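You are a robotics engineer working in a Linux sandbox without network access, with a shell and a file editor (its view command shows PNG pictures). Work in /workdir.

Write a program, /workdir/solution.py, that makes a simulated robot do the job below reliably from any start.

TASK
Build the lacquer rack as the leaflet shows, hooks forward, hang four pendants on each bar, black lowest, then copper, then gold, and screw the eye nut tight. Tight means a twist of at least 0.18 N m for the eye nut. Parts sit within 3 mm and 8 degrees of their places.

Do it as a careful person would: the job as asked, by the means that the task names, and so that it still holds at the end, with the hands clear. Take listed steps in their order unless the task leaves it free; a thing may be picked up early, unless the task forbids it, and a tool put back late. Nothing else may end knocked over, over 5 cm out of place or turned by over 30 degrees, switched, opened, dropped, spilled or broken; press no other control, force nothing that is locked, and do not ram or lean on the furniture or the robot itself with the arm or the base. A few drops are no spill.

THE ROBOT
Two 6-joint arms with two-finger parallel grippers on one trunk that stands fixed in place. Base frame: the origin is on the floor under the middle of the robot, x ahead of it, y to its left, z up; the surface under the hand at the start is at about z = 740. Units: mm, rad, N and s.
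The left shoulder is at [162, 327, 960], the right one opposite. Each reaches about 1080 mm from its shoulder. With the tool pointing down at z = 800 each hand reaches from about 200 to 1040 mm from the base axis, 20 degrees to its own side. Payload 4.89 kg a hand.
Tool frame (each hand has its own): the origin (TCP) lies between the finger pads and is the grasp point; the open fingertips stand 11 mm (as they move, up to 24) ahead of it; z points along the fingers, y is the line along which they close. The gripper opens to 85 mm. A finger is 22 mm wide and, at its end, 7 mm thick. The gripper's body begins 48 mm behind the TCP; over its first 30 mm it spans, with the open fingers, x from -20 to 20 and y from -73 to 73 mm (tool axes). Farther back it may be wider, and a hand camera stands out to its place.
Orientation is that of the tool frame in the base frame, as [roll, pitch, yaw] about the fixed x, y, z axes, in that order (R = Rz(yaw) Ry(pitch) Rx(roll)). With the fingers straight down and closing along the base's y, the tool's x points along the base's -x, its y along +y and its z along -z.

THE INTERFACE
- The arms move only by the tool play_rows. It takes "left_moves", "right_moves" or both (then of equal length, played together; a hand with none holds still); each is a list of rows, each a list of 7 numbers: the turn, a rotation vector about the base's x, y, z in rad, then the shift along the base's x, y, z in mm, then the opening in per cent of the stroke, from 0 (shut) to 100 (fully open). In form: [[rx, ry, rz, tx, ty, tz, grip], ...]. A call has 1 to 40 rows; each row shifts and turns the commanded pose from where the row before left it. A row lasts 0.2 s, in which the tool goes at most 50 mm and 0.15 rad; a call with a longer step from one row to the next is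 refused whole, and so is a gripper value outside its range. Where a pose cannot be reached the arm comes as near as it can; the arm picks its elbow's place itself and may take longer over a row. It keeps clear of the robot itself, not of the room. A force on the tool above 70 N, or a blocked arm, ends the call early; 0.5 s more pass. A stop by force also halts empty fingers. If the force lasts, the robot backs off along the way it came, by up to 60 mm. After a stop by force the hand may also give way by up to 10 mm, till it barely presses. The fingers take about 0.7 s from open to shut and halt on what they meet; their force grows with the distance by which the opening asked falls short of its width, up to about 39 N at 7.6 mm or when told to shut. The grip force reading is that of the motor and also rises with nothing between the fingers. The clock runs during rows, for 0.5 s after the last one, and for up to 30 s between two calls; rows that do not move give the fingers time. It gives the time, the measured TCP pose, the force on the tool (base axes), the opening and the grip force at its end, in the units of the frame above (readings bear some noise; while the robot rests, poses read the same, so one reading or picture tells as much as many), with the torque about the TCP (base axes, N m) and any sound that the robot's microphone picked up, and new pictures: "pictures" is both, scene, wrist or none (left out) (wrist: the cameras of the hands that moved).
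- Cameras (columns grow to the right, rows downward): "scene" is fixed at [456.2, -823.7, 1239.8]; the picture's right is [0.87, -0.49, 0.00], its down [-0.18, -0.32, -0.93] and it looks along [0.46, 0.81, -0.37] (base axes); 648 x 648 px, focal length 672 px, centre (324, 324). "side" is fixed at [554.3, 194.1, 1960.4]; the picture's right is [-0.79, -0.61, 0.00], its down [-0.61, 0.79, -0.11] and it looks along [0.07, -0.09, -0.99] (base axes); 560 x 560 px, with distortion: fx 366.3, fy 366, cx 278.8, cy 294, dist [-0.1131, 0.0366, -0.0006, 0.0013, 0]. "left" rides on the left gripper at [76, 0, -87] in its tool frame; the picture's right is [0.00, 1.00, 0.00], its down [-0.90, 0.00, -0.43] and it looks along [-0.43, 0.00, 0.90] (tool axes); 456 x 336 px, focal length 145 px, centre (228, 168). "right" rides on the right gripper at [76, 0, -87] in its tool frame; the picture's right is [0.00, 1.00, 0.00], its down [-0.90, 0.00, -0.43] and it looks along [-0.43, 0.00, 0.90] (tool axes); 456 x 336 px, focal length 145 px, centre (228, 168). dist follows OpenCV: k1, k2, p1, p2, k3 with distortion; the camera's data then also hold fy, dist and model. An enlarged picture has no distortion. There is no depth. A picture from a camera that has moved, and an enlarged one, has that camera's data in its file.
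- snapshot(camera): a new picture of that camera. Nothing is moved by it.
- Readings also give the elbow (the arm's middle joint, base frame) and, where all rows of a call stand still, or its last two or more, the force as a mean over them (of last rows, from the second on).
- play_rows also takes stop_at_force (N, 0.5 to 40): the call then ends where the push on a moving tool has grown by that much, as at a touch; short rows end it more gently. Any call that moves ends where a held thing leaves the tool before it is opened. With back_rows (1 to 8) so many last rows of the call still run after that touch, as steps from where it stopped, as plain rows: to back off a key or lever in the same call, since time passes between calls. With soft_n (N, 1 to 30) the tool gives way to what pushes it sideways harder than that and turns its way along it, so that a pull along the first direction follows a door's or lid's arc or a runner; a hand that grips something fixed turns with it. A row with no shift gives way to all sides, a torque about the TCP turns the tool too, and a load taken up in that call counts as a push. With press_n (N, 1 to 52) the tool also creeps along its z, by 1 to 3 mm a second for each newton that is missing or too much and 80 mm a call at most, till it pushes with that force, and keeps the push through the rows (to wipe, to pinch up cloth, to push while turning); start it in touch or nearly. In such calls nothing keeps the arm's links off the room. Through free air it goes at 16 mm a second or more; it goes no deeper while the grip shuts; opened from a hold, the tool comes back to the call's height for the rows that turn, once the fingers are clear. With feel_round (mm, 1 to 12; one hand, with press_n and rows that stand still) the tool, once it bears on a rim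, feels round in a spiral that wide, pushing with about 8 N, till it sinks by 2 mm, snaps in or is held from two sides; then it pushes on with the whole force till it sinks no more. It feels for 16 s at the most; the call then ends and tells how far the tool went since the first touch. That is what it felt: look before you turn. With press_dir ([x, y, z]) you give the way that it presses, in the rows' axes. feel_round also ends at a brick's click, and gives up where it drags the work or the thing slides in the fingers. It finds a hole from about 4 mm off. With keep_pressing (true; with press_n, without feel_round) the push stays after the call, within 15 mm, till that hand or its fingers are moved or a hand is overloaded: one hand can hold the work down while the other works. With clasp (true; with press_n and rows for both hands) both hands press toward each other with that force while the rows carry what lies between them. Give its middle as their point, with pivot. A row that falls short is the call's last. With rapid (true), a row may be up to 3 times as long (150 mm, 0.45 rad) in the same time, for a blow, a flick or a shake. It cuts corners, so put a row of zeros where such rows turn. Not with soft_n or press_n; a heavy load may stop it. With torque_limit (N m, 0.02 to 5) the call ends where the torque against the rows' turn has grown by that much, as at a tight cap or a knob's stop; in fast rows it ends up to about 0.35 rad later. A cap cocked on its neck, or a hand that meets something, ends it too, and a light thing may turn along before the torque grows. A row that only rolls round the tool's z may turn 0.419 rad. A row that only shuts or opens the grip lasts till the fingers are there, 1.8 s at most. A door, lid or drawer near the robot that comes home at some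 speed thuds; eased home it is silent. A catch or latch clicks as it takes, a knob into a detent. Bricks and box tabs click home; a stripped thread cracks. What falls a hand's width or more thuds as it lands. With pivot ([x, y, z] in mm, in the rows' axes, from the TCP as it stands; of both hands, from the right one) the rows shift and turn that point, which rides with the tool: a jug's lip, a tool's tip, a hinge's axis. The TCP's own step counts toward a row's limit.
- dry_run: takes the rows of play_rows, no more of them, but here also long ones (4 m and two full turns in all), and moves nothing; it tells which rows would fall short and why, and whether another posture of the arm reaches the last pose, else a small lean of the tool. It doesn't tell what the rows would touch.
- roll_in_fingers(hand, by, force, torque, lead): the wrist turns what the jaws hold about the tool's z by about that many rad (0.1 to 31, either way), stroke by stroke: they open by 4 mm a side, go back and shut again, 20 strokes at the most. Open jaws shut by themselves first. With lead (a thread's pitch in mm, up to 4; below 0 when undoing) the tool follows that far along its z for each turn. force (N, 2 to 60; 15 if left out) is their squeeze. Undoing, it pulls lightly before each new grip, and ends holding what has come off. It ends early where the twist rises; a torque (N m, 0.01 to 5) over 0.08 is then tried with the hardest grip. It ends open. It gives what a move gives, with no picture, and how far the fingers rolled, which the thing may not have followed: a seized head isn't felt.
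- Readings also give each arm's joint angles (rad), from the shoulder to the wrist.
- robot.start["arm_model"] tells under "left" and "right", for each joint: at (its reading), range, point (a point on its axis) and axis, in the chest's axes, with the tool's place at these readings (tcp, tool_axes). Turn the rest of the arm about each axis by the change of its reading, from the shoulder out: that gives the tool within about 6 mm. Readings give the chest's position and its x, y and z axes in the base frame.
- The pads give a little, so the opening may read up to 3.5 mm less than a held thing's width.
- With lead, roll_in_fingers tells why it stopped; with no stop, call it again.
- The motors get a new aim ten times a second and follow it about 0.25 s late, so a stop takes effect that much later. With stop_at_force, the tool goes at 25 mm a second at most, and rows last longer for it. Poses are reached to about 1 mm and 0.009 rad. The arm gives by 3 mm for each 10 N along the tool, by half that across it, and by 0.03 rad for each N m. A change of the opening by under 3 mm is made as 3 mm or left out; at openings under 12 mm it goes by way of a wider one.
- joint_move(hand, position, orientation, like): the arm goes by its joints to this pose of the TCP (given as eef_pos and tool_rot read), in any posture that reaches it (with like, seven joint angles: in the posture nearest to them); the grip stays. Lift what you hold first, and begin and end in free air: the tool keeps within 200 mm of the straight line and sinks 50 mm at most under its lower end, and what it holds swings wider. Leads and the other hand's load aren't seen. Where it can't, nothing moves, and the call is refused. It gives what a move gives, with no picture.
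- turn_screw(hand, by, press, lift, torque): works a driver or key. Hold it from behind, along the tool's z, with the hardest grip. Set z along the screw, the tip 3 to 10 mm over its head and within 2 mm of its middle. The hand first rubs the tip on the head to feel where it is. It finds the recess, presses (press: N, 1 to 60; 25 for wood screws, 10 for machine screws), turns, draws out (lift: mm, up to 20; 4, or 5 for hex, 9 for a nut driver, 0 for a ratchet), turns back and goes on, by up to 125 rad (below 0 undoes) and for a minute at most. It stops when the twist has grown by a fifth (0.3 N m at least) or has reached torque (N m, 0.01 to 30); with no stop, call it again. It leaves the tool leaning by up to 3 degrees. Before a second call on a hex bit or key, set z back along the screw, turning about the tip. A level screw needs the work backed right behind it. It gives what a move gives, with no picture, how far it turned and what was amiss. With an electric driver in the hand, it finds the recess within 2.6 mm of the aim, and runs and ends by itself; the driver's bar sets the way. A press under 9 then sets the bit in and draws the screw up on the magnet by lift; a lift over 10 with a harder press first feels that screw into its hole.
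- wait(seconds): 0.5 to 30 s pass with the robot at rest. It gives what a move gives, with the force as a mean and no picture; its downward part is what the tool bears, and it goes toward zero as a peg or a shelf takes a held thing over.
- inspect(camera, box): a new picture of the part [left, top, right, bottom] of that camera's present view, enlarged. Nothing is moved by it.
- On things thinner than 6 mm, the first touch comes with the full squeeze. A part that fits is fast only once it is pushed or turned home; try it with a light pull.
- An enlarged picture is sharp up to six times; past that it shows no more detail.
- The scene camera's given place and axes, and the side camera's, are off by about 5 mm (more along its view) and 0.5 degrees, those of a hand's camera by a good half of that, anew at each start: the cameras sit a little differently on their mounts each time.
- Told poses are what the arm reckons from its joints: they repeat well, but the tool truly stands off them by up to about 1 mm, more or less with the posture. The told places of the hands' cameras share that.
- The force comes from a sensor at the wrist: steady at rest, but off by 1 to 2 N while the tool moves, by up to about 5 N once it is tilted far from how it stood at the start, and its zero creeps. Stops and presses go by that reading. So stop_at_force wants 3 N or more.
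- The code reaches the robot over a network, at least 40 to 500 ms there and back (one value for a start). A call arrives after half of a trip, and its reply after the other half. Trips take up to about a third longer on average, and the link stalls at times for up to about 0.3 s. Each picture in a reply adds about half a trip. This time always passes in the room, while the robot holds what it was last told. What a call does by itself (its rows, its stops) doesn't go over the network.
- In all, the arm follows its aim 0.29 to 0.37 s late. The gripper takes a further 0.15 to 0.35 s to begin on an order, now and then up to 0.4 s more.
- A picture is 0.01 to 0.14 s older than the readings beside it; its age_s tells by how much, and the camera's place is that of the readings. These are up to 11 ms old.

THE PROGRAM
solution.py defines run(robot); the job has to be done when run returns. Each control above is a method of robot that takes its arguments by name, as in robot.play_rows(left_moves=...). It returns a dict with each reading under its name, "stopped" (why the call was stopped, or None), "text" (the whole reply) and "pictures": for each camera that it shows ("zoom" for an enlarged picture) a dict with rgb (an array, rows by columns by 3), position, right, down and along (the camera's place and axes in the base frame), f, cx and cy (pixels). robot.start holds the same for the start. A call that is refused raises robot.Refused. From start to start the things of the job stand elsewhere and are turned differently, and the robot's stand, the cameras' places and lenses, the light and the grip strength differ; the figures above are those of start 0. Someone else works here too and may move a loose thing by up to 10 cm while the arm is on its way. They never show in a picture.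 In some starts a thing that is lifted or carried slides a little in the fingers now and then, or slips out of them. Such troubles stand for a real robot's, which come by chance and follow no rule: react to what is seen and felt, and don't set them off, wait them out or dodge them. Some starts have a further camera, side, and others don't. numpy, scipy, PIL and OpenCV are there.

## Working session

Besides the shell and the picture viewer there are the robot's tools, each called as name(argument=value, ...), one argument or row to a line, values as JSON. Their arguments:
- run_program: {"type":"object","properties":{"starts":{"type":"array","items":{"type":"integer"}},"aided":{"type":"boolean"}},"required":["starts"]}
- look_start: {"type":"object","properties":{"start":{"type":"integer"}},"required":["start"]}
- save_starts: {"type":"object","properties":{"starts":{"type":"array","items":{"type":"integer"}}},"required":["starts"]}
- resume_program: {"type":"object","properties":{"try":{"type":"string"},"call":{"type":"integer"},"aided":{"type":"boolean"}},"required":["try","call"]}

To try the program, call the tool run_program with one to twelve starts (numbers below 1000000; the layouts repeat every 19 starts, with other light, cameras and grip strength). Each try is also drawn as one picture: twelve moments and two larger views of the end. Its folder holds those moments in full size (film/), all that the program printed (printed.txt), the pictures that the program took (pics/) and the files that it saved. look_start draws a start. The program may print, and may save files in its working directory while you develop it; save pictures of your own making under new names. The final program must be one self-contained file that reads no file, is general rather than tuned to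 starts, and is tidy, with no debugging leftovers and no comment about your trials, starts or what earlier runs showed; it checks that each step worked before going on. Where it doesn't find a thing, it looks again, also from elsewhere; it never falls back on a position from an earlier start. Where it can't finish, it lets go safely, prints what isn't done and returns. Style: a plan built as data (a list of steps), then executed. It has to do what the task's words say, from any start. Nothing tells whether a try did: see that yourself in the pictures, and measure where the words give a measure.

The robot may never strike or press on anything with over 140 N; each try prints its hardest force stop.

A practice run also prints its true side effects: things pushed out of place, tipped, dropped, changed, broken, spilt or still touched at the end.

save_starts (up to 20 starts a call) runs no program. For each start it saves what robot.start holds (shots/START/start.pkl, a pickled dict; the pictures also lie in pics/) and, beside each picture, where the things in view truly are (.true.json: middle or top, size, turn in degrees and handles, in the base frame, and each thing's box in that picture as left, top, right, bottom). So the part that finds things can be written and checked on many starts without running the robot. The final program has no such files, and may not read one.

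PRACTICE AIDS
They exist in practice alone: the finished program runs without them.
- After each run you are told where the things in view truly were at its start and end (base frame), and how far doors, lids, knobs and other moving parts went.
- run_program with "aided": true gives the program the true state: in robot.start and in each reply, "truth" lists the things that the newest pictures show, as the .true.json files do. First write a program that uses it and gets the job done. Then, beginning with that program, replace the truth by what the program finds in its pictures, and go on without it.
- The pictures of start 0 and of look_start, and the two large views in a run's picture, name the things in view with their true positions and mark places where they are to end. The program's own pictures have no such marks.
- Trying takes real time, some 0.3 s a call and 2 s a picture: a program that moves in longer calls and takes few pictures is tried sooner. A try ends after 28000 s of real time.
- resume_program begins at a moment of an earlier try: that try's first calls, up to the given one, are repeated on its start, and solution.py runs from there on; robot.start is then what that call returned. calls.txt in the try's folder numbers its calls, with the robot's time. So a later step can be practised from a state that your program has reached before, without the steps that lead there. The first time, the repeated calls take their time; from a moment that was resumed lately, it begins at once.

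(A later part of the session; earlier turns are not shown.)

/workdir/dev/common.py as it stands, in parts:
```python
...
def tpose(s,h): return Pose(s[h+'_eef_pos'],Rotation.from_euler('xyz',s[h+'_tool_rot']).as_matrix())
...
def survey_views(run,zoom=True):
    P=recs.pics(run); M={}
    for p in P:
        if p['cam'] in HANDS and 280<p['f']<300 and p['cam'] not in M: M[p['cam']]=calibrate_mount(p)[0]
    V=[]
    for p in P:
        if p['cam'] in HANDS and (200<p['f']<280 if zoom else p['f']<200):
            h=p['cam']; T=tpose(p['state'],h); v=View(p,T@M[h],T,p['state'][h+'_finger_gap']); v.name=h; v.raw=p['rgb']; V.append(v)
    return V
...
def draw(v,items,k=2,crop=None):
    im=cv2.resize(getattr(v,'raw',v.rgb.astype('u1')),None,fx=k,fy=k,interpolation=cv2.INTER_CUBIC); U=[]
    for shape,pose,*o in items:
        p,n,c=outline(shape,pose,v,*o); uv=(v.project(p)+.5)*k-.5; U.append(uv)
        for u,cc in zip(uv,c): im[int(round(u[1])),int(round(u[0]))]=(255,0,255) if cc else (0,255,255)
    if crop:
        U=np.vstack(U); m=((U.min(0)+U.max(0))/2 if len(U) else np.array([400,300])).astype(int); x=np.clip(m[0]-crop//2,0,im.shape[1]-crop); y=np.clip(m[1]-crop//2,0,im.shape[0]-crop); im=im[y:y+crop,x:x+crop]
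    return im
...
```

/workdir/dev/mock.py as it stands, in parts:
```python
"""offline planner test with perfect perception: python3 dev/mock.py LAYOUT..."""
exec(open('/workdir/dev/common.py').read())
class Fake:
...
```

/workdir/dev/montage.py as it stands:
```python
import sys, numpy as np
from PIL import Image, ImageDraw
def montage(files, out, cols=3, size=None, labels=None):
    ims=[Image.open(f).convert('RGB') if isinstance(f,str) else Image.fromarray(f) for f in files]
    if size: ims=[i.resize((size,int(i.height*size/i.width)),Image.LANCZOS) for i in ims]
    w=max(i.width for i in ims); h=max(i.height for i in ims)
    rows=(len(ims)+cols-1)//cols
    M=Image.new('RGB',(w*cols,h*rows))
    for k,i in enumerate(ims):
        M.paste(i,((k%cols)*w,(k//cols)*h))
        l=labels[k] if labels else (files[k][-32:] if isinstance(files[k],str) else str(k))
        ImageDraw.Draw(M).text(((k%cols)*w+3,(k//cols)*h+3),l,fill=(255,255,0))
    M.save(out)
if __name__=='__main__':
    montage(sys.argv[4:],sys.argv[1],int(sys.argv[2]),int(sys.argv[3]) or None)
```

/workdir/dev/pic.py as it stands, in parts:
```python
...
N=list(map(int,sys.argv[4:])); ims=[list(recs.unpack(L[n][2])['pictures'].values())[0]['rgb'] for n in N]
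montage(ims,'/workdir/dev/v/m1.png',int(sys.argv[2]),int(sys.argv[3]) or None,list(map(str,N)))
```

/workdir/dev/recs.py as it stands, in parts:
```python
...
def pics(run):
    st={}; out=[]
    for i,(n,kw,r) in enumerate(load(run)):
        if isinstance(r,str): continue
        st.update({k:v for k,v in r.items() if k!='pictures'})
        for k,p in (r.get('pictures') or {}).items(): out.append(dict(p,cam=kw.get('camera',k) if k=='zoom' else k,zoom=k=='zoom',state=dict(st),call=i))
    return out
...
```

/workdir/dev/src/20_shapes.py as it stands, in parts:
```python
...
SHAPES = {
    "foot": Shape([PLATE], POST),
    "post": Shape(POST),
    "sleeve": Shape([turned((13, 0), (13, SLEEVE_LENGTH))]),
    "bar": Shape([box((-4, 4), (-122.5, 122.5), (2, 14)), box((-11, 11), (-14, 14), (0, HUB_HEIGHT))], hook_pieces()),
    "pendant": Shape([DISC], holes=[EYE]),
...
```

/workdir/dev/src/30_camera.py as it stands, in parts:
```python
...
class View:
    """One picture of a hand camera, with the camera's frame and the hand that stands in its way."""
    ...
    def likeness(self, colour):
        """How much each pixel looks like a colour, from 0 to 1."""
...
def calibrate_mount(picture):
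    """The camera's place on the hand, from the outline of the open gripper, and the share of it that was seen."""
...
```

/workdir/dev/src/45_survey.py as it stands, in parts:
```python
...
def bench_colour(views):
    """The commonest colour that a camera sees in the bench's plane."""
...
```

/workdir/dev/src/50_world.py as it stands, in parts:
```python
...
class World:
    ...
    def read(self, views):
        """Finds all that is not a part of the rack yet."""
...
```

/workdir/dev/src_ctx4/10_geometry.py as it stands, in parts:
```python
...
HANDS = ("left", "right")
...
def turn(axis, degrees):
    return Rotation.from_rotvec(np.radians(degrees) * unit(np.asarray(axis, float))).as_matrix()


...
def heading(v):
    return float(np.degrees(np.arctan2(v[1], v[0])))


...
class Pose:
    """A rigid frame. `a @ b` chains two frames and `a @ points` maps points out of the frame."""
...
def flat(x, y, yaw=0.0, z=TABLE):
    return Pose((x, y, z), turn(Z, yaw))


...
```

View /workdir/runs/018_start0/film.png

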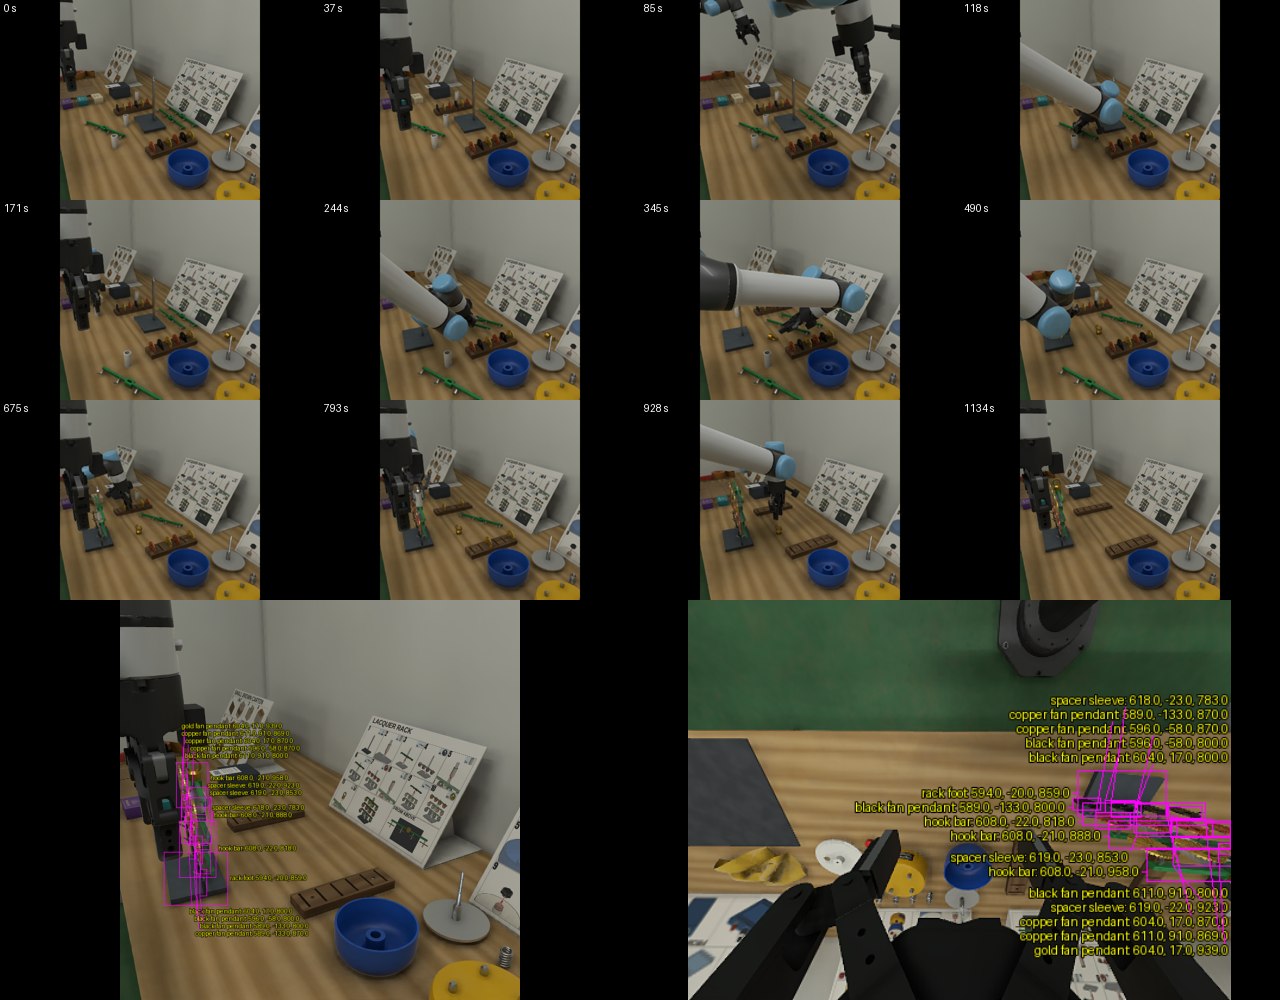

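```bash
cd /workdir
cut -c1-190 runs/018_start0/trace.txt | head -90
```

```text
[1 2s]    play l 6 {} (500.2,409.3,1049.7) F (-0.7,1.7,0.2) gap 85.1 
[6 7s]    play l 7 {} (509.3,160.2,1050.2) F (0.2,0.0,-0.4) gap 85.1 
[9 11s]    play l 14 {} (680.4,190.6,1050.2) F (-0.5,-0.2,0.8) gap 85.1 
[12 16s]    play l 14 {} (728.9,159.2,1050.3) F (-0.6,0.7,-0.4) gap 85.1 
[15 19s]    play l 8 {} (720.3,430.6,1050.0) F (-0.6,-1.0,0.4) gap 85.1 
[18 25s]    play l 21 {} (880.7,430.2,1079.8) F (0.3,0.5,0.1) gap 85.1 
[21 28s]    play l 7 {} (859.5,169.6,1080.0) F (0.2,0.3,0.0) gap 85.1 
[24 32s]    play l 7 {} (879.5,430.3,1079.8) F (0.7,0.3,-0.1) gap 85.1 
[25 37s]    play l 21 {} (499.7,410.6,1050.1) F (-0.3,0.8,-0.5) gap 85.1 
[25 37s] survey [('foot', '(878,-4,740)'), ('bar', '(644,46,740)'), ('bar', '(973,-11,740)'), ('bar', '(1036,-19,740)'), ('sleeve', '(928,324,740)'), ('sleeve', '(645,-109,740)'), ('sleeve',
[25 37s] PICK bar (644,46,740) left w22 lean0>0 s12 -> (650,240,740)
[27 51s]   fit see_resting bar m0.96 e0.88 n231 d (0.2,0.2,0.0) (0.0,0.0,-0.1) at (644.0,45.8,740.0) -151.3
[28 55s]    play l 8 {'stop_': 10} (644.6,45.8,777.8) F (-0.9,-0.1,3.9) gap 36.3 stopped in row 8 (left hand): the force on the tool changed by as much as was asked; the c
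[29 56s]    play l 1 {} (644.6,45.9,777.9) F (-1.0,-0.3,3.4) gap 36.3 
[30 58s] TROUBLE something is in the way at the bar
[32 63s]    play l 3 {} (455.6,444.6,1060.9) F (-0.6,0.0,0.1) gap 85.1 
[35 66s]    play l 7 {} (465.0,195.1,1059.1) F (0.0,1.0,0.2) gap 85.1 
[38 71s]    play l 14 {} (635.5,225.2,1060.7) F (-0.9,-0.5,0.5) gap 85.1 
[41 76s]    play l 14 {} (684.8,195.4,1059.3) F (-0.6,0.7,-0.2) gap 85.1 
[44 79s]    play l 7 {} (675.0,464.9,1060.0) F (0.3,0.4,0.1) gap 85.1 
[47 85s]    play l 21 {} (834.9,465.1,1089.6) F (0.3,0.6,0.6) gap 85.1 
[50 88s]    play l 7 {} (815.5,204.5,1090.3) F (0.2,-0.2,0.0) gap 85.1 
[53 91s]    play l 7 {} (880.2,430.6,1080.1) F (0.2,0.4,0.2) gap 85.1 
[54 96s]    play l 21 {} (500.4,410.3,1050.1) F (-0.2,0.1,-0.5) gap 85.1 
[54 96s] survey [('foot', '(877,-4,740)'), ('bar', '(973,-11,740)'), ('bar', '(690,2,740)'), ('bar', '(1036,-19,740)'), ('sleeve', '(928,325,740)'), ('sleeve', '(645,-109,740)'), ('sleeve', 
[54 96s] PICK bar (690,2,740) right w22 lean40>117 s9 -> (620,-330,740)
[56 112s]   fit see_resting bar m0.94 e0.75 n226 d (-0.5,1.3,0.0) (0.0,0.0,0.0) at (689.8,3.4,740.0) -152.9
[57 116s]    play r 8 {'stop_': 10} (695.9,-8.6,767.7) F (0.1,1.4,3.9) gap 35.6 
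[58 118s]    play r 1 {} (696.0,-8.5,767.7) F (-0.2,1.9,4.5) gap 22.1 
[60 124s]    play r 2 {'stop_': 10} (626.1,-341.9,767.6) F (-1.2,2.0,6.2) gap 22.1 
[62 127s]    play r 1 {} (626.0,-341.9,766.7) F (-0.1,1.7,4.0) gap 36.3 
[64 128s]   fit see_resting bar m0.94 e0.75 n226 d (0.1,0.3,0.0) (0.0,0.0,-0.2) at (620.1,-329.7,740.0) -153.1
[64 128s] PICK sleeve (645,-109,740) right w26 lean0>0 s12 -> (650,-240,740)
[66 134s]   fit see_resting sleeve m1.00 e0.00 n203 d (-0.5,-0.3,0.0) (0.0,0.0,0.0) at (644.6,-109.5,740.0) 0.0
[67 139s]    play r 8 {'stop_': 10} (645.0,-109.1,794.4) F (-0.6,0.4,0.4) gap 36.3 
[68 140s]    play r 1 {} (645.0,-109.1,794.5) F (-0.5,0.7,0.5) gap 25.7 
[70 145s]    play r 2 {'stop_': 10} (650.4,-239.7,794.6) F (-0.1,0.2,4.6) gap 25.7 
[72 148s]    play r 1 {} (650.7,-239.4,793.7) F (0.0,0.1,0.8) gap 38.3 
[74 149s]   fit see_resting sleeve m0.96 e0.00 n201 d (0.9,0.3,0.0) (0.0,0.0,0.0) at (650.9,-239.7,740.0) -30.0
[74 149s] PICK sleeve (750,42,740) left w26 lean0>0 s12 -> (650,210,740)
[77 157s]   fit see_resting sleeve m0.92 e0.00 n199 d (0.0,0.3,0.0) (0.0,0.0,0.0) at (749.6,42.2,740.0) 0.0
[78 162s]    play l 8 {'stop_': 10} (749.6,42.2,794.6) F (-0.8,0.8,-0.2) gap 38.0 
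[79 164s]    play l 1 {} (749.6,42.2,794.6) F (-0.8,1.0,-0.2) gap 25.7 
[81 168s]    play l 2 {'stop_': 10} (650.0,209.4,794.9) F (-1.0,0.7,2.1) gap 25.7 
[83 171s]    play l 1 {} (650.1,209.5,793.6) F (-0.3,0.1,0.2) gap 38.3 
[85 173s]   fit see_resting sleeve m0.93 e0.00 n200 d (0.0,-0.1,0.0) (0.0,0.0,0.0) at (650.0,209.9,740.0) 0.0
[85 173s] PICK foot (877,-4,740) right w8 lean40>85 s19 -> (619,-19,740)
[88 180s]   fit see_resting foot m0.86 e0.91 n202 d (-0.1,1.6,0.0) (0.0,0.0,0.2) at (877.1,-2.6,740.0) 174.7
[89 184s]    play r 8 {'stop_': 10} (876.4,-12.2,821.8) F (-0.2,1.3,3.6) gap 35.6 
[90 186s]    play r 1 {} (876.6,-12.3,821.7) F (0.4,1.3,3.8) gap 7.9 
[92 196s]    play r 1 {} (618.1,-29.6,821.7) F (0.5,1.2,-14.2) gap 7.9 
[93 198s]    play r 1 {} (617.5,-29.6,822.0) F (-0.3,1.3,3.6) gap 35.6 
[101 210s]   fit measure_rack foot m0.93 e0.84 n388 d (-1.4,-2.8,0.0) (-0.0,0.0,-0.3) at (618.0,-22.0,740.0) 174.4
[101 210s]   fit measure_rack post m0.35 e0.00 n277 d (-1.0,-0.7,0.0) (0.0,0.0,0.0) at (617.0,-22.7,740.0) 174.4
[101 210s] PICK bar (973,-11,740) right w5 lean35>-0 s7 -> (920,0,740)
[104 218s]   fit see_resting bar m0.86 e0.64 n243 d (2.1,-0.6,0.0) (0.0,0.0,0.1) at (975.5,-11.1,740.0) 179.9
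[105 222s]    play r 8 {'stop_': 10} (943.1,-48.9,770.2) F (-0.6,-0.5,-0.2) gap 20.8 
[106 224s]    play r 1 {} (943.0,-48.8,770.1) F (-1.0,-0.5,-0.3) gap 5.0 
[108 228s]    play r 2 {'stop_': 10} (910.6,-49.4,769.9) F (-0.7,-0.2,2.3) gap 5.0 
[110 231s]    play r 1 {} (910.3,-49.2,768.9) F (-0.8,-0.4,0.7) gap 20.8 
[112 233s]   fit see_resting bar m0.84 e0.54 n242 d (0.9,0.7,0.0) (0.0,0.0,0.1) at (920.9,0.7,740.0) -150.0
[112 233s] PICK bar (1036,-19,740) right w5 lean35>-0 s6 -> (830,-30,740)
[114 236s]   fit see_resting bar m0.86 e0.61 n245 d (1.7,-0.5,0.0) (0.0,0.0,0.1) at (1037.4,-19.8,740.0) -179.9
[115 240s]    play r 8 {'stop_': 10} (1005.3,-57.4,769.2) F (-0.7,-0.1,-0.5) gap 20.8 
[116 242s]    play r 1 {} (1005.3,-57.3,769.3) F (-0.6,0.1,-0.6) gap 5.0 
[118 246s]    play r 2 {'stop_': 10} (820.8,-78.7,769.4) F (-1.3,0.1,3.3) gap 5.0 
[120 249s]    play r 1 {} (821.1,-77.9,769.5) F (-0.4,-0.2,0.7) gap 20.8 
[122 251s]   fit see_resting bar m0.85 e0.53 n244 d (0.5,1.4,0.0) (0.0,0.0,0.2) at (830.5,-28.6,740.0) -149.8
[122 251s] PICK nut (1092,-274,756) right wNone lean42>8 s-0 -> (710,-90,757)
[124 254s]   fit see_resting nut m0.71 e0.00 n317 d (-0.4,-0.7,0.0) (-0.0,-0.0,0.8) at (1091.5,-275.0,756.5) 113.7
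[125 259s]    play r 8 {'stop_': 10} (1079.3,-282.5,777.5) F (-0.4,-0.5,-0.6) gap 45.9 
[126 260s]    play r 1 {} (1079.2,-281.8,779.3) F (-1.3,-0.5,1.8) gap 14.9 
[128 266s]    play r 2 {'stop_': 10} (703.1,-102.1,779.6) F (-1.4,0.4,3.6) gap 14.9 
[130 269s]    play r 1 {} (703.3,-102.1,778.7) F (-0.8,0.0,1.3) gap 45.9 
[132 271s]   fit spot nut m0.00 e0.00 n0 d (0.0,0.0,0.0) (0.0,0.0,0.0) at (716.5,-107.2,756.5) -120.0
[132 271s]   fit spot nut m0.00 e0.00 n0 d (0.0,0.0,0.0) (0.0,0.0,0.0) at (729.4,-108.9,756.5) -75.0
[132 271s]   fit spot nut m0.00 e0.00 n0 d (0.0,0.0,0.0) (0.0,0.0,0.0) at (739.7,-101.0,756.5) -30.0
[132 271s]   fit spot nut m0.00 e0.00 n0 d (0.0,0.0,0.0) (0.0,0.0,0.0) at (741.4,-88.1,756.5) 15.0
[132 271s]   fit spot nut m0.00 e0.00 n0 d (0.0,0.0,0.0) (0.0,0.0,0.0) at (733.5,-77.8,756.5) 60.0
[132 271s]   fit spot nut m0.00 e0.00 n0 d (0.0,0.0,0.0) (0.0,0.0,0.0) at (720.6,-76.1,756.5) 105.0
[132 271s]   fit spot nut m0.00 e0.00 n0 d (0.0,0.0,0.0) (0.0,0.0,0.0) at (710.3,-84.0,756.5) 150.0
[132 271s]   fit spot nut m0.00 e0.00 n0 d (0.0,0.0,0.0) (0.0,0.0,0.0) at (708.6,-96.9,756.5) -165.0
[132 271s]   fit spot nut m0.00 e0.00 n0 d (0.0,0.0,0.0) (0.0,0.0,0.0) at (712.5,-97.5,740.0) 0.0
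[132 271s]   fit spot nut m0.00 e0.00 n0 d (0.0,0.0,0.0) (0.0,0.0,0.0) at (712.5,-97.5,740.0) 45.0
[132 271s]   fit spot nut m0.00 e0.00 n0 d (0.0,0.0,0.0) (0.0,0.0,0.0) at (712.5,-97.5,740.0) 90.0
[132 271s]   fit spot nut m0.00 e0.00 n0 d (0.0,0.0,0.0) (0.0,0.0,0.0) at (712.5,-97.5,740.0) 135.0
[132 271s] TROUBLE the nut didn't stay where it was put
[134 276s]    play l 2 {} (480.3,384.8,1074.8) F (-0.4,0.6,-0.3) gap 85.1 
[137 280s]    play l 7 {} (489.2,134.6,1075.3) F (-0.2,0.8,-0.9) gap 85.1 
[140 284s]    play l 14 {} (659.9,165.0,1074.7) F (-0.4,-0.6,0.1) gap 85.1 
```

```bash
cd /workdir; cat > dev/tr.sh <<'E'
# dev/tr.sh RUN [lines before]: the trace round each trouble
grep -v "fit spot" runs/$1/trace.txt | grep -Ev "play l [0-9]+ \{\} .* gap 85" | sed -e 's/stopped in row \([0-9]*\) ([a-z]* hand): /ROW\1 /; s/; the commanded.*//; s/the force on the tool changed by as much as was asked.*/touch/; s/    play/ p/' | grep -B${2:-4} TROUBLE | cut -c1-${3:-150}
E
for s in 2 7; do echo == $s; bash dev/tr.sh 018_start$s 3; done
```

```text
== 2
[74 160s] p r 8 {'stop_': 10} (771.9,-391.3,778.9) F (-0.4,-0.3,0.5) gap 45.9 
[75 162s] p r 1 {} (772.3,-391.1,782.2) F (-0.2,-0.1,7.0) gap 23.2 
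[76 164s] p r 12 {} (771.3,-390.5,824.2) F (0.5,0.2,-0.5) gap 0.0 ROW3 the held thing left the tool
[76 164s] TROUBLE the right hand didn't get there: ROW3 the held thing left the tool
--
[145 309s] p r 1 {} (680.9,-204.9,778.8) F (0.0,-0.4,0.7) gap 45.9 
[147 310s] PICK nut (675,-212,756) right w26 lean43>-117 s12 -> (680,-210,745)
[149 321s]   fit see_resting nut m0.49 e0.00 n347 d (-0.8,0.4,0.0) (-0.0,-0.0,-2.4) at (674.1,-211.2,756.5) -119.8
[149 321s] TROUBLE the nut isn't where it was
--
[186 384s] survey [('bar', '(824,-136,740)'), ('bar', '(651,-86,740)'), ('bar', '(499,180,740)'), ('sleeve', '(897,227,740)'), ('sleeve', '(726,-5,740
[186 384s] PICK nut (674,-211,756) right w26 lean43>-117 s12 -> (680,-210,745)
[188 398s]   fit see_resting nut m0.46 e0.00 n350 d (0.9,0.9,0.0) (-0.0,0.0,-0.3) at (674.7,-209.9,756.5) -117.4
[188 398s] TROUBLE the nut isn't where it was
--
[235 489s]   fit see_resting bar m0.98 e0.82 n235 d (-0.1,0.4,0.0) (0.0,0.0,0.2) at (709.9,-119.6,740.0) 29.1
[235 489s] PICK nut (674,-212,756) right w26 lean43>-117 s12 -> (680,-210,745)
[238 499s]   fit see_resting nut m0.48 e0.00 n352 d (1.0,1.5,0.0) (0.0,-0.0,-0.0) at (675.0,-210.3,756.5) -117.0
[238 499s] TROUBLE the nut isn't where it was
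== 7
[28 52s] p r 8 {'stop_': 10} (480.1,-135.8,767.2) F (0.9,-0.3,-0.2) gap 36.0 
[29 54s] p r 1 {} (480.2,-135.8,767.3) F (1.5,-0.1,-0.1) gap 8.0 
[30 56s] p r 1 {} (480.2,-135.8,767.3) F (0.9,-0.1,-0.1) gap 36.4 
[31 57s] TROUBLE the fingers missed the bar
--
[110 222s] p r 1 {} (680.4,-145.4,770.3) F (0.1,-0.9,-0.5) gap 37.6 
[112 224s] PICK nut (683,-149,756) left w26 lean43>-74 s11 -> (680,-120,745)
[115 232s]   fit see_resting nut m0.47 e0.00 n348 d (-0.6,0.0,0.0) (0.0,-0.0,-1.5) at (682.9,-149.4,756.5) -75.5
[115 232s] TROUBLE the nut isn't where it was
--
[152 289s] survey [('bar', '(772,-70,740)'), ('bar', '(801,267,740)'), ('bar', '(440,-390,740)'), ('sleeve', '(440,149,740)'), ('sleeve', '(649,63,740
[152 289s] PICK nut (683,-150,756) left w26 lean43>-73 s11 -> (680,-120,745)
[154 303s]   fit see_resting nut m0.47 e0.00 n355 d (-0.5,2.1,0.0) (0.0,0.0,-1.9) at (682.9,-147.9,756.5) -74.4
[154 303s] TROUBLE the nut isn't where it was
--
[191 360s] survey [('bar', '(441,-390,740)'), ('bar', '(772,-69,740)'), ('bar', '(801,267,740)'), ('sleeve', '(439,150,740)'), ('sleeve', '(649,63,740
[191 360s] PICK nut (683,-150,756) left w26 lean43>-72 s11 -> (680,-120,745)
[193 374s]   fit see_resting nut m0.45 e0.00 n351 d (-0.5,1.5,0.0) (-0.0,0.0,-1.9) at (682.8,-148.5,756.5) -74.1
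[193 374s] TROUBLE the nut isn't where it was
--
[230 430s] survey [('bar', '(772,-69,740)'), ('bar', '(802,267,740)'), ('bar', '(440,-390,740)'), ('sleeve', '(673,-211,740)'), ('sleeve', '(649,63,74
[230 430s] PICK nut (683,-150,756) left w26 lean43>-75 s11 -> (680,-120,745)
[232 444s]   fit see_resting nut m0.47 e0.00 n348 d (-0.2,1.3,0.0) (0.0,-0.0,0.2) at (682.8,-148.6,756.5) -75.1
[232 444s] TROUBLE the nut isn't where it was
```

```bash
cd /workdir; cat > dev/ov.py <<'E'
"""ov(run, call, [(kind, pose)...]) -> picture of a look with outlines"""
exec(open('/workdir/dev/common.py').read())
@functools.lru_cache(None)
def runinfo(run):
    P=recs.pics(run); M={}; Q={}
    for p in P:
        if p['cam'] in HANDS and p['zoom'] and abs(p['f']-290)<8 and p['state'][p['cam']+'_finger_gap']>80 and Q.get(p['cam'],0)<.75:
            m,q=calibrate_mount(p)
            if q>Q.get(p['cam'],0): M[p['cam']],Q[p['cam']]=m,q
    V={}
    for p in P:
        if p['cam'] in HANDS and p['zoom']:
            h=p['cam']; T=tpose(p['state'],h); v=View(p,T@M[h],T,p['state'][h+'_finger_gap']); v.name=h; v.raw=p['rgb']; v.truth=p['state'].get('truth'); V[p['call']]=v
    S=[v for c,v in V.items() if c<25 and 225<v.focal<240]
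    for h in HANDS:
        b=bench_colour([v for v in S if v.name==h])
        for v in V.values():
            if v.name==h: v.bench=b
    return V
def callview(run,n):
    """n as in trace.txt (refused calls aren't counted there)"""
    return runinfo(run)[n]
def lying_nut(x,y,yaw): return Pose((x,y,756.5),turn(Z,yaw+180)@turn(Y,108.6))
def show(ims,cols,size=None,names=None): montage(ims,'/workdir/dev/v/m1.png',cols,size,names)
def grey(m): return np.repeat((m*255).astype('u1')[...,None],3,2)
E
export OMP_NUM_THREADS=1 OPENBLAS_NUM_THREADS=1; cat > /tmp/a.py <<'E'
exec(open('/workdir/dev/ov.py').read())
ims=[]
for run,n,a in (('018_start2',149,(674.1,-211.2,-119.8)),('018_start7',115,(682.9,-149.4,-75.5))):
    v=callview(run,n); P=lying_nut(*a); print(heading(P.R[:,0]))
    ims+= [draw(v,[(SHAPES['nut'],P)],1), grey(v.likeness('gold')), v.raw]
show(ims,3)
E
python3 /tmp/a.py
```

```text
-119.79999999999998
-75.50000000000001
```

View /workdir/dev/v/m1.png

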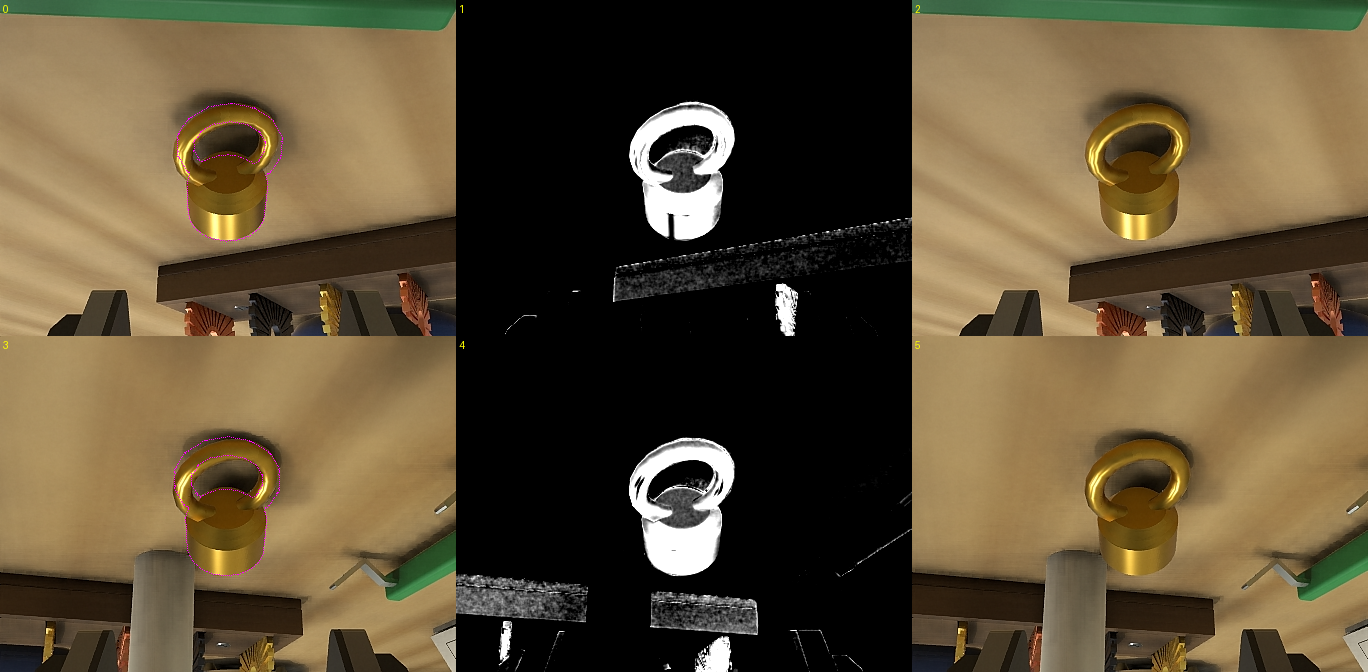

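```bash
cd /workdir; for s in 3 9; do echo == $s; bash dev/tr.sh 018_start$s 4; done
```

```text
== 3
[104 222s]   fit see_resting bar m0.96 e0.65 n222 d (3.5,-0.9,0.0) (0.0,0.0,0.1) at (746.0,-120.8,740.0) -31.3
[105 226s] p r 8 {'stop_': 10} (739.5,-131.1,768.4) F (0.8,-0.3,-0.5) gap 38.0 
[106 228s] p r 1 {} (739.3,-131.2,767.6) F (0.5,0.5,-1.5) gap 0.0 
[107 229s] p r 1 {} (739.3,-131.2,767.7) F (0.5,0.3,-1.4) gap 38.0 
[108 231s] TROUBLE the fingers missed the bar
--
[160 329s] p r 8 {'stop_': 10} (728.5,-324.3,783.8) F (-0.7,0.0,-0.4) gap 60.7 
[161 331s] p r 1 {} (728.3,-324.4,784.1) F (-0.7,0.0,2.0) gap 49.7 
[163 338s]   fit see_held pendant m0.52 e0.00 n295 d (0.6,-0.2,0.7) (0.2,-1.2,0.0) at (572.8,-180.1,819.1) -16.0
[164 338s]   fit hang bar m0.48 e0.71 n87 d (-0.0,-0.1,0.0) (-2.8,0.8,-0.3) at (510.3,-123.1,810.0) -16.3
[164 338s] TROUBLE the bar isn't where it was
[166 348s] p r 5 {'stop_': 10} (728.9,-324.9,797.2) F (-0.5,-0.3,-0.3) gap 49.7 ROW5 touch
[166 348s] TROUBLE something is under the black pendant
--
[207 420s] p r 8 {'stop_': 10} (729.2,-324.4,784.8) F (-1.3,0.1,-0.2) gap 60.5 
[208 422s] p r 1 {} (729.2,-324.4,784.9) F (-1.6,0.2,-0.2) gap 49.7 
[210 429s]   fit see_held pendant m0.52 e0.00 n295 d (0.4,-0.1,0.5) (-0.2,-1.7,-0.0) at (573.3,-180.3,818.6) -15.7
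[211 429s]   fit hang bar m0.49 e0.79 n88 d (-0.1,-0.2,0.0) (-2.9,0.8,-0.3) at (510.2,-123.2,810.0) -16.3
[211 429s] TROUBLE the bar isn't where it was
[213 440s] p r 5 {'stop_': 10} (729.3,-324.2,797.9) F (-1.1,0.2,-0.8) gap 49.7 ROW5 touch
[213 440s] TROUBLE something is under the black pendant
== 9
[73 148s] p r 8 {'stop_': 10} (781.2,-155.7,766.1) F (-0.2,-0.8,-0.1) gap 45.9 
[74 151s] p r 1 {} (781.3,-155.9,766.4) F (-0.1,-1.1,0.5) gap 25.2 
[76 158s] p r 2 {'stop_': 10} (758.7,-150.2,765.6) F (-0.6,-1.0,5.3) gap 25.2 
[78 161s] p r 1 {} (758.7,-150.3,765.6) F (0.1,-0.9,-0.1) gap 46.5 
[80 163s] TROUBLE the nut didn't stay where it was put
--
[180 381s] p r 8 {'stop_': 10} (787.0,-275.0,783.7) F (0.0,0.2,0.4) gap 60.3 
[181 383s] p r 1 {} (786.6,-275.1,784.5) F (-0.8,-0.1,3.4) gap 49.5 
[183 389s]   fit see_held pendant m0.52 e0.00 n294 d (0.2,0.5,1.0) (-0.4,-0.7,-0.0) at (396.4,36.0,817.5) 71.6
[184 389s]   fit hang bar m0.36 e0.88 n47 d (0.0,-0.0,-0.0) (0.7,2.1,0.4) at (479.0,-71.6,810.0) 71.7
[184 389s] TROUBLE the bar isn't where it was
[186 397s] p r 5 {'stop_': 10} (788.4,-274.9,798.3) F (0.2,0.2,0.8) gap 49.5 ROW5 touch
[186 397s] TROUBLE something is under the black pendant
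--
[223 453s]   fit see_seated pendant m0.84 e0.00 n160 d (-1.0,0.4,-0.8) (-0.9,0.8,-1.0) at (449.1,-40.8,799.3) 70.4
[223 453s]   fit see_seated pendant m0.03 e0.00 n208 d (-0.8,-0.3,0.6) (0.1,-0.2,-0.1) at (378.3,-17.4,801.0) 71.2
[224 457s] survey [('bar', '(873,-69,740)'), ('bar', '(736,-56,740)'), ('sleeve', '(952,-326,740)'), ('sleeve', '(842,207,740)'), ('nut', '(770,-149,7
[247 502s] survey [('bar', '(737,-56,740)'), ('bar', '(874,-69,740)'), ('sleeve', '(952,-326,740)'), ('sleeve', '(842,207,740)'), ('nut', '(770,-149,7
[247 502s] TROUBLE no loose pendant is in sight
--
[282 574s]   fit see_seated pendant m0.82 e0.00 n127 d (-0.3,-0.8,-1.5) (-1.5,0.7,-0.8) at (520.7,-65.6,798.4) 70.5
[282 574s]   fit see_seated pendant m0.81 e0.00 n161 d (-0.7,-0.2,-0.6) (-1.0,1.0,-0.7) at (449.3,-41.0,799.5) 70.6
[283 578s] survey [('bar', '(736,-56,740)'), ('bar', '(873,-69,740)'), ('sleeve', '(952,-327,740)'), ('sleeve', '(842,207,740)'), ('nut', '(770,-149,7
[306 622s] survey [('bar', '(737,-56,740)'), ('bar', '(873,-70,740)'), ('sleeve', '(952,-326,740)'), ('sleeve', '(842,207,740)'), ('nut', '(770,-149,7
[306 622s] TROUBLE no loose pendant is in sight
```

```bash
cd /workdir; export OMP_NUM_THREADS=1 OPENBLAS_NUM_THREADS=1; cat > /tmp/a.py <<'E'
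exec(open('/workdir/dev/ov.py').read())
ims=[]
for run,n,a in (('018_start3',164,(510.3,-123.1,-16.3)),('018_start9',184,(479.0,-71.6,71.7))):
    v=callview(run,n); P=flat(*a,810)
    ims+= [draw(v,[(SHAPES['bar'],P)],1), grey(v.likeness('green')), callview(run,n-1).raw]
show(ims,3)
E
python3 /tmp/a.py; grep "fit hang" runs/018_start*/trace.txt | awk '{print $1,$6,$7,$8,$10,$11}' | sed 's/runs.018_start//; s/.trace.txt:/ /' | tr '\n' ';'
```

```text
0 [248 m0.68 e0.82 n89 (0.0,0.0,-0.0) (1.5,-0.1,-0.5);0 [260 m0.69 e0.74 n85 (-0.0,-0.4,0.0) (-0.8,0.1,0.2);0 [272 m0.93 e0.75 n51 (0.0,0.1,-0.0) (1.3,-0.1,-0.4);0 [284 m0.60 e0.76 n48 (-0.0,-0.3,0.0) (-0.9,0.1,0.2);0 [322 m0.70 e0.76 n87 (-0.0,-0.3,0.0) (1.1,-0.1,-0.4);0 [334 m0.67 e0.78 n84 (-0.0,-0.2,0.0) (-0.5,0.1,0.4);0 [346 m0.64 e0.83 n51 (-0.0,-0.2,0.0) (0.5,-0.1,-0.3);0 [358 m0.59 e0.77 n50 (-0.0,-0.3,0.0) (-0.7,0.1,0.3);0 [394 m0.65 e0.71 n96 (-0.0,-0.4,0.0) (1.3,-0.1,-0.2);0 [406 m0.68 e0.77 n94 (-0.0,-0.2,0.0) (-0.4,0.0,0.3);0 [418 m0.88 e0.55 n51 (0.0,0.0,-0.0) (1.3,-0.1,-0.2);0 [430 m0.57 e0.71 n49 (-0.1,-0.5,0.0) (-2.0,0.2,0.4);14 [223 m0.70 e0.80 n87 (-0.2,0.6,0.0) (1.3,0.4,-0.5);14 [235 m0.66 e0.82 n82 (-0.1,0.3,0.0) (-2.8,-0.8,-0.0);14 [247 m0.59 e0.57 n51 (-0.2,0.8,0.0) (0.8,0.2,-0.5);14 [259 m0.81 e0.76 n49 (-0.1,0.4,0.0) (-2.6,-0.8,-0.2);14 [297 m0.74 e0.76 n86 (-0.2,0.8,0.0) (2.0,0.6,-0.7);14 [309 m0.62 e0.81 n84 (-0.2,0.6,0.0) (-1.9,-0.6,0.0);14 [321 m0.57 e0.66 n51 (-0.2,0.7,0.0) (1.0,0.3,-0.7);14 [333 m0.62 e0.67 n49 (-0.2,0.7,0.0) (-2.3,-0.7,0.1);14 [369 m0.69 e0.74 n96 (-0.2,0.6,0.0) (1.4,0.4,-0.4);14 [381 m0.65 e0.76 n92 (-0.1,0.4,0.0) (-2.8,-0.8,0.0);14 [393 m0.58 e0.67 n50 (-0.1,0.4,0.0) (0.6,0.2,-0.5);14 [405 m0.59 e0.82 n48 (-0.1,0.5,0.0) (-3.8,-1.1,-0.0);3 [164 m0.48 e0.71 n87 (-0.0,-0.1,0.0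) (-2.8,0.8,-0.3);3 [211 m0.49 e0.79 n88 (-0.1,-0.2,0.0) (-2.9,0.8,-0.3);4 [266 m0.66 e0.64 n85 (0.0,0.2,-0.0) (0.9,-0.1,-0.4);4 [278 m0.70 e0.68 n83 (0.0,0.2,-0.0) (-1.7,0.1,0.1);4 [290 m0.94 e0.53 n51 (0.0,0.4,-0.0) (0.5,-0.0,-0.1);6 [228 m0.46 e0.14 n86 (-0.1,-0.4,-0.0) (-3.0,0.6,-0.3);9 [150 m0.62 e0.74 n88 (0.2,-0.1,-0.0) (-0.2,-0.6,-0.4);9 [161 m0.62 e0.63 n87 (0.3,-0.1,-0.0) (0.6,1.6,0.1);9 [173 m0.71 e0.77 n51 (0.4,-0.1,-0.0) (-0.4,-1.1,-0.2);9 [184 m0.36 e0.88 n47 (0.0,-0.0,-0.0) (0.7,2.1,0.4);
```

View /workdir/dev/v/m1.png

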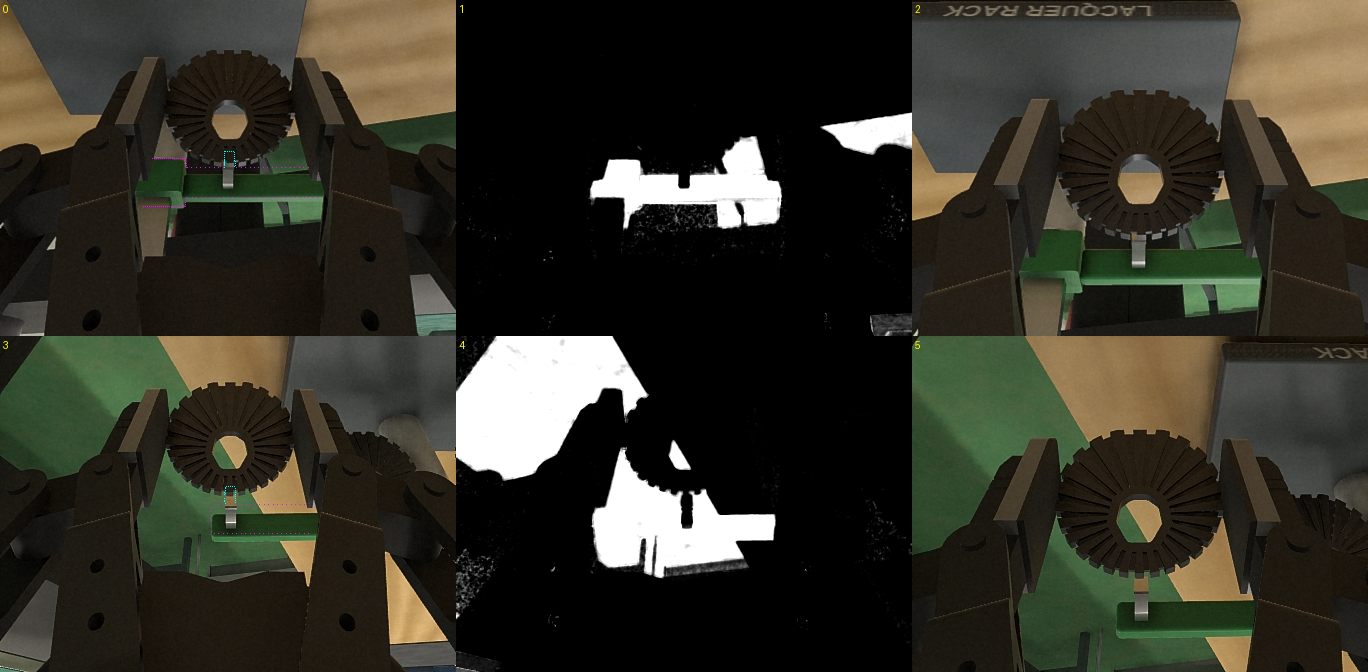

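```bash
cd /workdir; for s in 4 6 14; do echo == $s; bash dev/tr.sh 018_start$s 5 140| grep -v survey; done
```

```text
== 4
[25 34s] PICK bar (595,-0,740) right w22 lean0>0 s12 -> (560,-300,740)
[27 49s]   fit see_resting bar m0.98 e0.84 n234 d (0.6,0.4,0.0) (0.0,0.0,0.1) at (595.1,0.1,740.0) 132.9
[28 53s] p r 8 {'stop_': 10} (595.5,-0.6,776.4) F (-1.5,-0.3,1.2) gap 36.5 ROW8 touch
[29 54s] p r 1 {} (595.6,-0.6,776.4) F (-1.0,-0.3,0.8) gap 36.5 
[30 56s] TROUBLE something is in the way at the bar
--
[54 92s] PICK bar (532,-20,740) right w22 lean0>0 s12 -> (560,-300,740)
[56 106s]   fit see_resting bar m0.98 e0.88 n235 d (0.1,-0.5,0.0) (0.0,0.0,0.0) at (532.5,-20.8,740.0) 134.2
[57 110s] p r 8 {'stop_': 10} (532.8,-21.0,768.0) F (-0.4,0.1,-0.2) gap 36.5 
[58 112s] p r 1 {} (532.7,-21.1,767.9) F (-0.3,0.0,-0.1) gap 22.0 
[59 114s] p r 10 {} (552.0,-222.1,787.6) F (-0.1,0.6,-0.1) gap 0.0 ROW8 the held thing left the tool
[59 114s] TROUBLE the right hand didn't get there: ROW8 the held thing left the tool
--
[123 245s]   fit see_resting nut m0.84 e0.00 n239 d (-0.8,-0.3,0.0) (-0.0,-0.0,1.4) at (952.5,-221.5,756.5) 131.4
[124 249s] p r 8 {'stop_': 10} (949.6,-218.6,774.2) F (1.0,1.4,-0.6) gap 37.7 
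[125 251s] p r 1 {} (949.6,-218.6,774.2) F (0.8,1.3,-0.7) gap 26.1 
[127 259s] p r 2 {'stop_': 10} (830.7,-64.3,774.4) F (-1.8,-0.7,3.6) gap 26.1 
[129 262s] p r 1 {} (830.7,-64.2,773.2) F (-1.2,-0.9,1.5) gap 38.0 
[131 263s] TROUBLE the nut didn't stay where it was put
--
[197 412s]   fit see_held bar m0.73 e0.72 n159 d (-0.1,-1.0,-2.4) (1.9,-0.1,-0.0) at (593.0,24.9,985.5) 176.3
[198 412s]   fit see_post post m0.28 e0.00 n108 d (0.6,0.1,-1.1) (0.0,0.0,0.0) at (568.8,27.0,738.9) 176.2
[200 423s] p l 17 {'stop_': 15} (569.1,18.1,844.2) F (0.0,0.2,-0.6) gap 22.0 ROW17 touch
[201 424s] p l 2 {'stop_': 15} (569.1,18.1,844.2) F (-0.2,1.0,0.3) gap 22.0 ROW2 touch
[202 426s] p l 2 {'stop_': 15} (569.1,18.1,844.1) F (0.1,1.0,0.2) gap 22.0 ROW2 touch
[203 431s] TROUBLE the bar doesn't slide down the post
--
[294 615s] PICK black pendant (849,-174,770) right w50 lean6>180 s-2 -> (541,-84,801)
[297 621s]   fit see_resting pendant m0.62 e0.00 n165 d (-1.6,-0.3,-0.1) (0.7,-3.8,-0.0) at (847.3,-174.8,769.9) -0.0
[298 626s] p r 8 {'stop_': 10} (853.9,-175.5,786.9) F (0.2,0.6,0.3) gap 60.3 
[299 628s] p r 1 {} (854.3,-175.4,787.1) F (0.3,0.6,0.1) gap 49.6 
[300 634s] p r 31 {} (425.1,-214.4,966.6) F (0.0,0.8,-0.5) gap 11.9 ROW24 the held thing left the tool
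[300 634s] TROUBLE the right hand didn't get there: ROW24 the held thing left the tool
== 6
[25 32s] PICK bar (633,93,740) left w22 lean0>0 s12 -> (500,270,740)
[27 48s]   fit see_resting bar m0.95 e0.87 n232 d (-0.4,0.1,0.0) (0.0,0.0,0.0) at (632.3,93.4,740.0) 169.6
[28 52s] p l 8 {'stop_': 10} (632.7,93.8,767.2) F (-0.2,-0.1,0.8) gap 36.4 
[29 53s] p l 1 {} (632.8,93.8,767.7) F (0.3,0.0,1.0) gap 8.0 
[30 55s] p l 1 {} (632.8,93.8,767.7) F (0.1,0.0,0.6) gap 36.4 
[31 57s] TROUBLE the fingers missed the bar
--
[65 121s] PICK foot (764,156,740) left w8 lean40>66 s20 -> (533,81,740)
[67 128s]   fit see_resting foot m0.91 e0.74 n200 d (-0.3,2.6,0.0) (0.0,0.0,-0.0) at (764.2,158.3,740.0) -24.0
[68 132s] p l 8 {'stop_': 10} (759.5,150.0,821.2) F (0.0,1.5,-0.2) gap 35.6 
[69 134s] p l 1 {} (760.0,149.8,821.5) F (2.0,0.2,0.3) gap 8.0 
[70 140s] p l 39 {} (597.0,95.1,834.1) F (-0.6,1.3,-0.4) gap 0.0 ROW26 the held thing left the tool
[70 140s] TROUBLE the left hand didn't get there: ROW26 the held thing left the tool
--
[140 285s] PICK nut (950,-136,756) right wNone lean25>-21 s8 -> (830,0,757)
[143 293s]   fit see_resting nut m0.77 e0.00 n328 d (1.9,1.2,0.0) (0.0,0.0,4.9) at (951.8,-134.6,756.5) -45.7
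[144 297s] p r 9 {'stop_': 10} (939.8,-128.4,774.9) F (0.1,0.5,-0.5) gap 46.0 
[145 299s] p r 1 {} (939.9,-128.4,775.6) F (0.7,0.0,1.5) gap 28.0 
[146 302s] p r 12 {} (824.7,10.4,795.1) F (-0.4,-0.4,-0.5) gap 0.0 ROW12 the held thing left the tool
[146 302s] TROUBLE the right hand didn't get there: ROW12 the held thing left the tool
--
[223 467s]   fit see_resting pendant m0.73 e0.00 n203 d (-1.1,-0.8,-0.0) (0.3,-4.3,0.0) at (739.5,-125.0,770.0) 180.0
[224 471s] p r 8 {'stop_': 10} (728.8,-125.4,784.4) F (0.0,0.3,-0.2) gap 60.0 
[225 473s] p r 1 {} (728.9,-125.3,783.9) F (-0.2,0.2,-0.7) gap 49.6 
[227 480s]   fit see_held pendant m0.51 e0.00 n294 d (0.1,-0.0,0.0) (-0.2,-1.3,-0.0) at (606.7,46.7,816.9) -10.9
[228 480s]   fit hang bar m0.46 e0.14 n86 d (-0.1,-0.4,-0.0) (-3.0,0.6,-0.3) at (540.1,97.9,810.0) -11.1
[228 480s] TROUBLE the bar isn't where it was
[230 490s] p r 6 {'stop_': 10} (729.5,-125.3,796.8) F (0.1,0.2,-0.8) gap 49.6 ROW6 touch
[230 490s] TROUBLE something is under the black pendant
== 14
[35 64s]   fit see_resting bar m0.96 e0.88 n232 d (-0.5,0.1,0.0) (0.0,0.0,0.1) at (649.5,270.1,740.0) 111.9
[35 64s] PICK foot (860,43,740) left w8 lean40>-74 s20 -> (619,-21,740)
[37 68s]   fit see_resting foot m0.65 e0.85 n211 d (-1.4,2.9,0.0) (0.0,0.0,-0.1) at (858.2,45.9,740.0) -163.7
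[38 72s] p l 8 {'stop_': 10} (855.6,55.0,820.7) F (-1.1,1.1,-0.1) gap 35.6 
[39 74s] p l 1 {} (855.4,54.9,820.6) F (-1.5,1.0,-0.1) gap 8.0 
[40 82s] TROUBLE the left hand didn't get there: out of reach
[41 85s] p l 1 {} (620.3,-10.8,836.1) F (-1.1,1.1,-0.2) gap 36.0 
[42 89s] TROUBLE the left hand didn't get there: out of reach
--
[73 142s]   fit measure_rack post m0.39 e0.00 n281 d (-0.5,0.6,0.0) (0.0,0.0,0.0) at (624.8,-21.9,740.0) -163.1
[73 142s] PICK bar (968,-35,740) right w5 lean35>2 s7 -> (860,-30,740)
[76 149s]   fit see_resting bar m0.84 e0.52 n242 d (3.8,1.7,0.0) (0.0,0.0,0.0) at (971.4,-33.3,740.0) -178.3
[77 154s] p r 8 {'stop_': 10} (937.8,-71.3,781.5) F (1.1,0.7,1.9) gap 21.6 ROW8 touch
[78 155s] p r 1 {} (937.5,-71.4,781.5) F (1.6,0.2,2.1) gap 21.1 
[79 156s] TROUBLE something is in the way at the bar
--
[116 214s] PICK bar (940,20,740) left w5 lean35>2 s7 -> (920,-30,740)
[118 226s]   fit see_resting bar m0.83 e0.55 n242 d (1.3,0.6,0.0) (0.0,0.0,-0.2) at (941.7,20.7,740.0) -178.5
[119 231s] p l 8 {'stop_': 10} (907.7,57.3,769.8) F (0.6,0.1,0.5) gap 21.6 
[120 232s] p l 1 {} (907.7,57.2,769.7) F (0.4,-0.1,0.4) gap 4.8 
[121 234s] p l 10 {} (908.2,52.7,821.8) F (0.7,0.3,0.4) gap 0.0 ROW5 the held thing left the tool
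[121 234s] TROUBLE the left hand didn't get there: ROW5 the held thing left the tool
```

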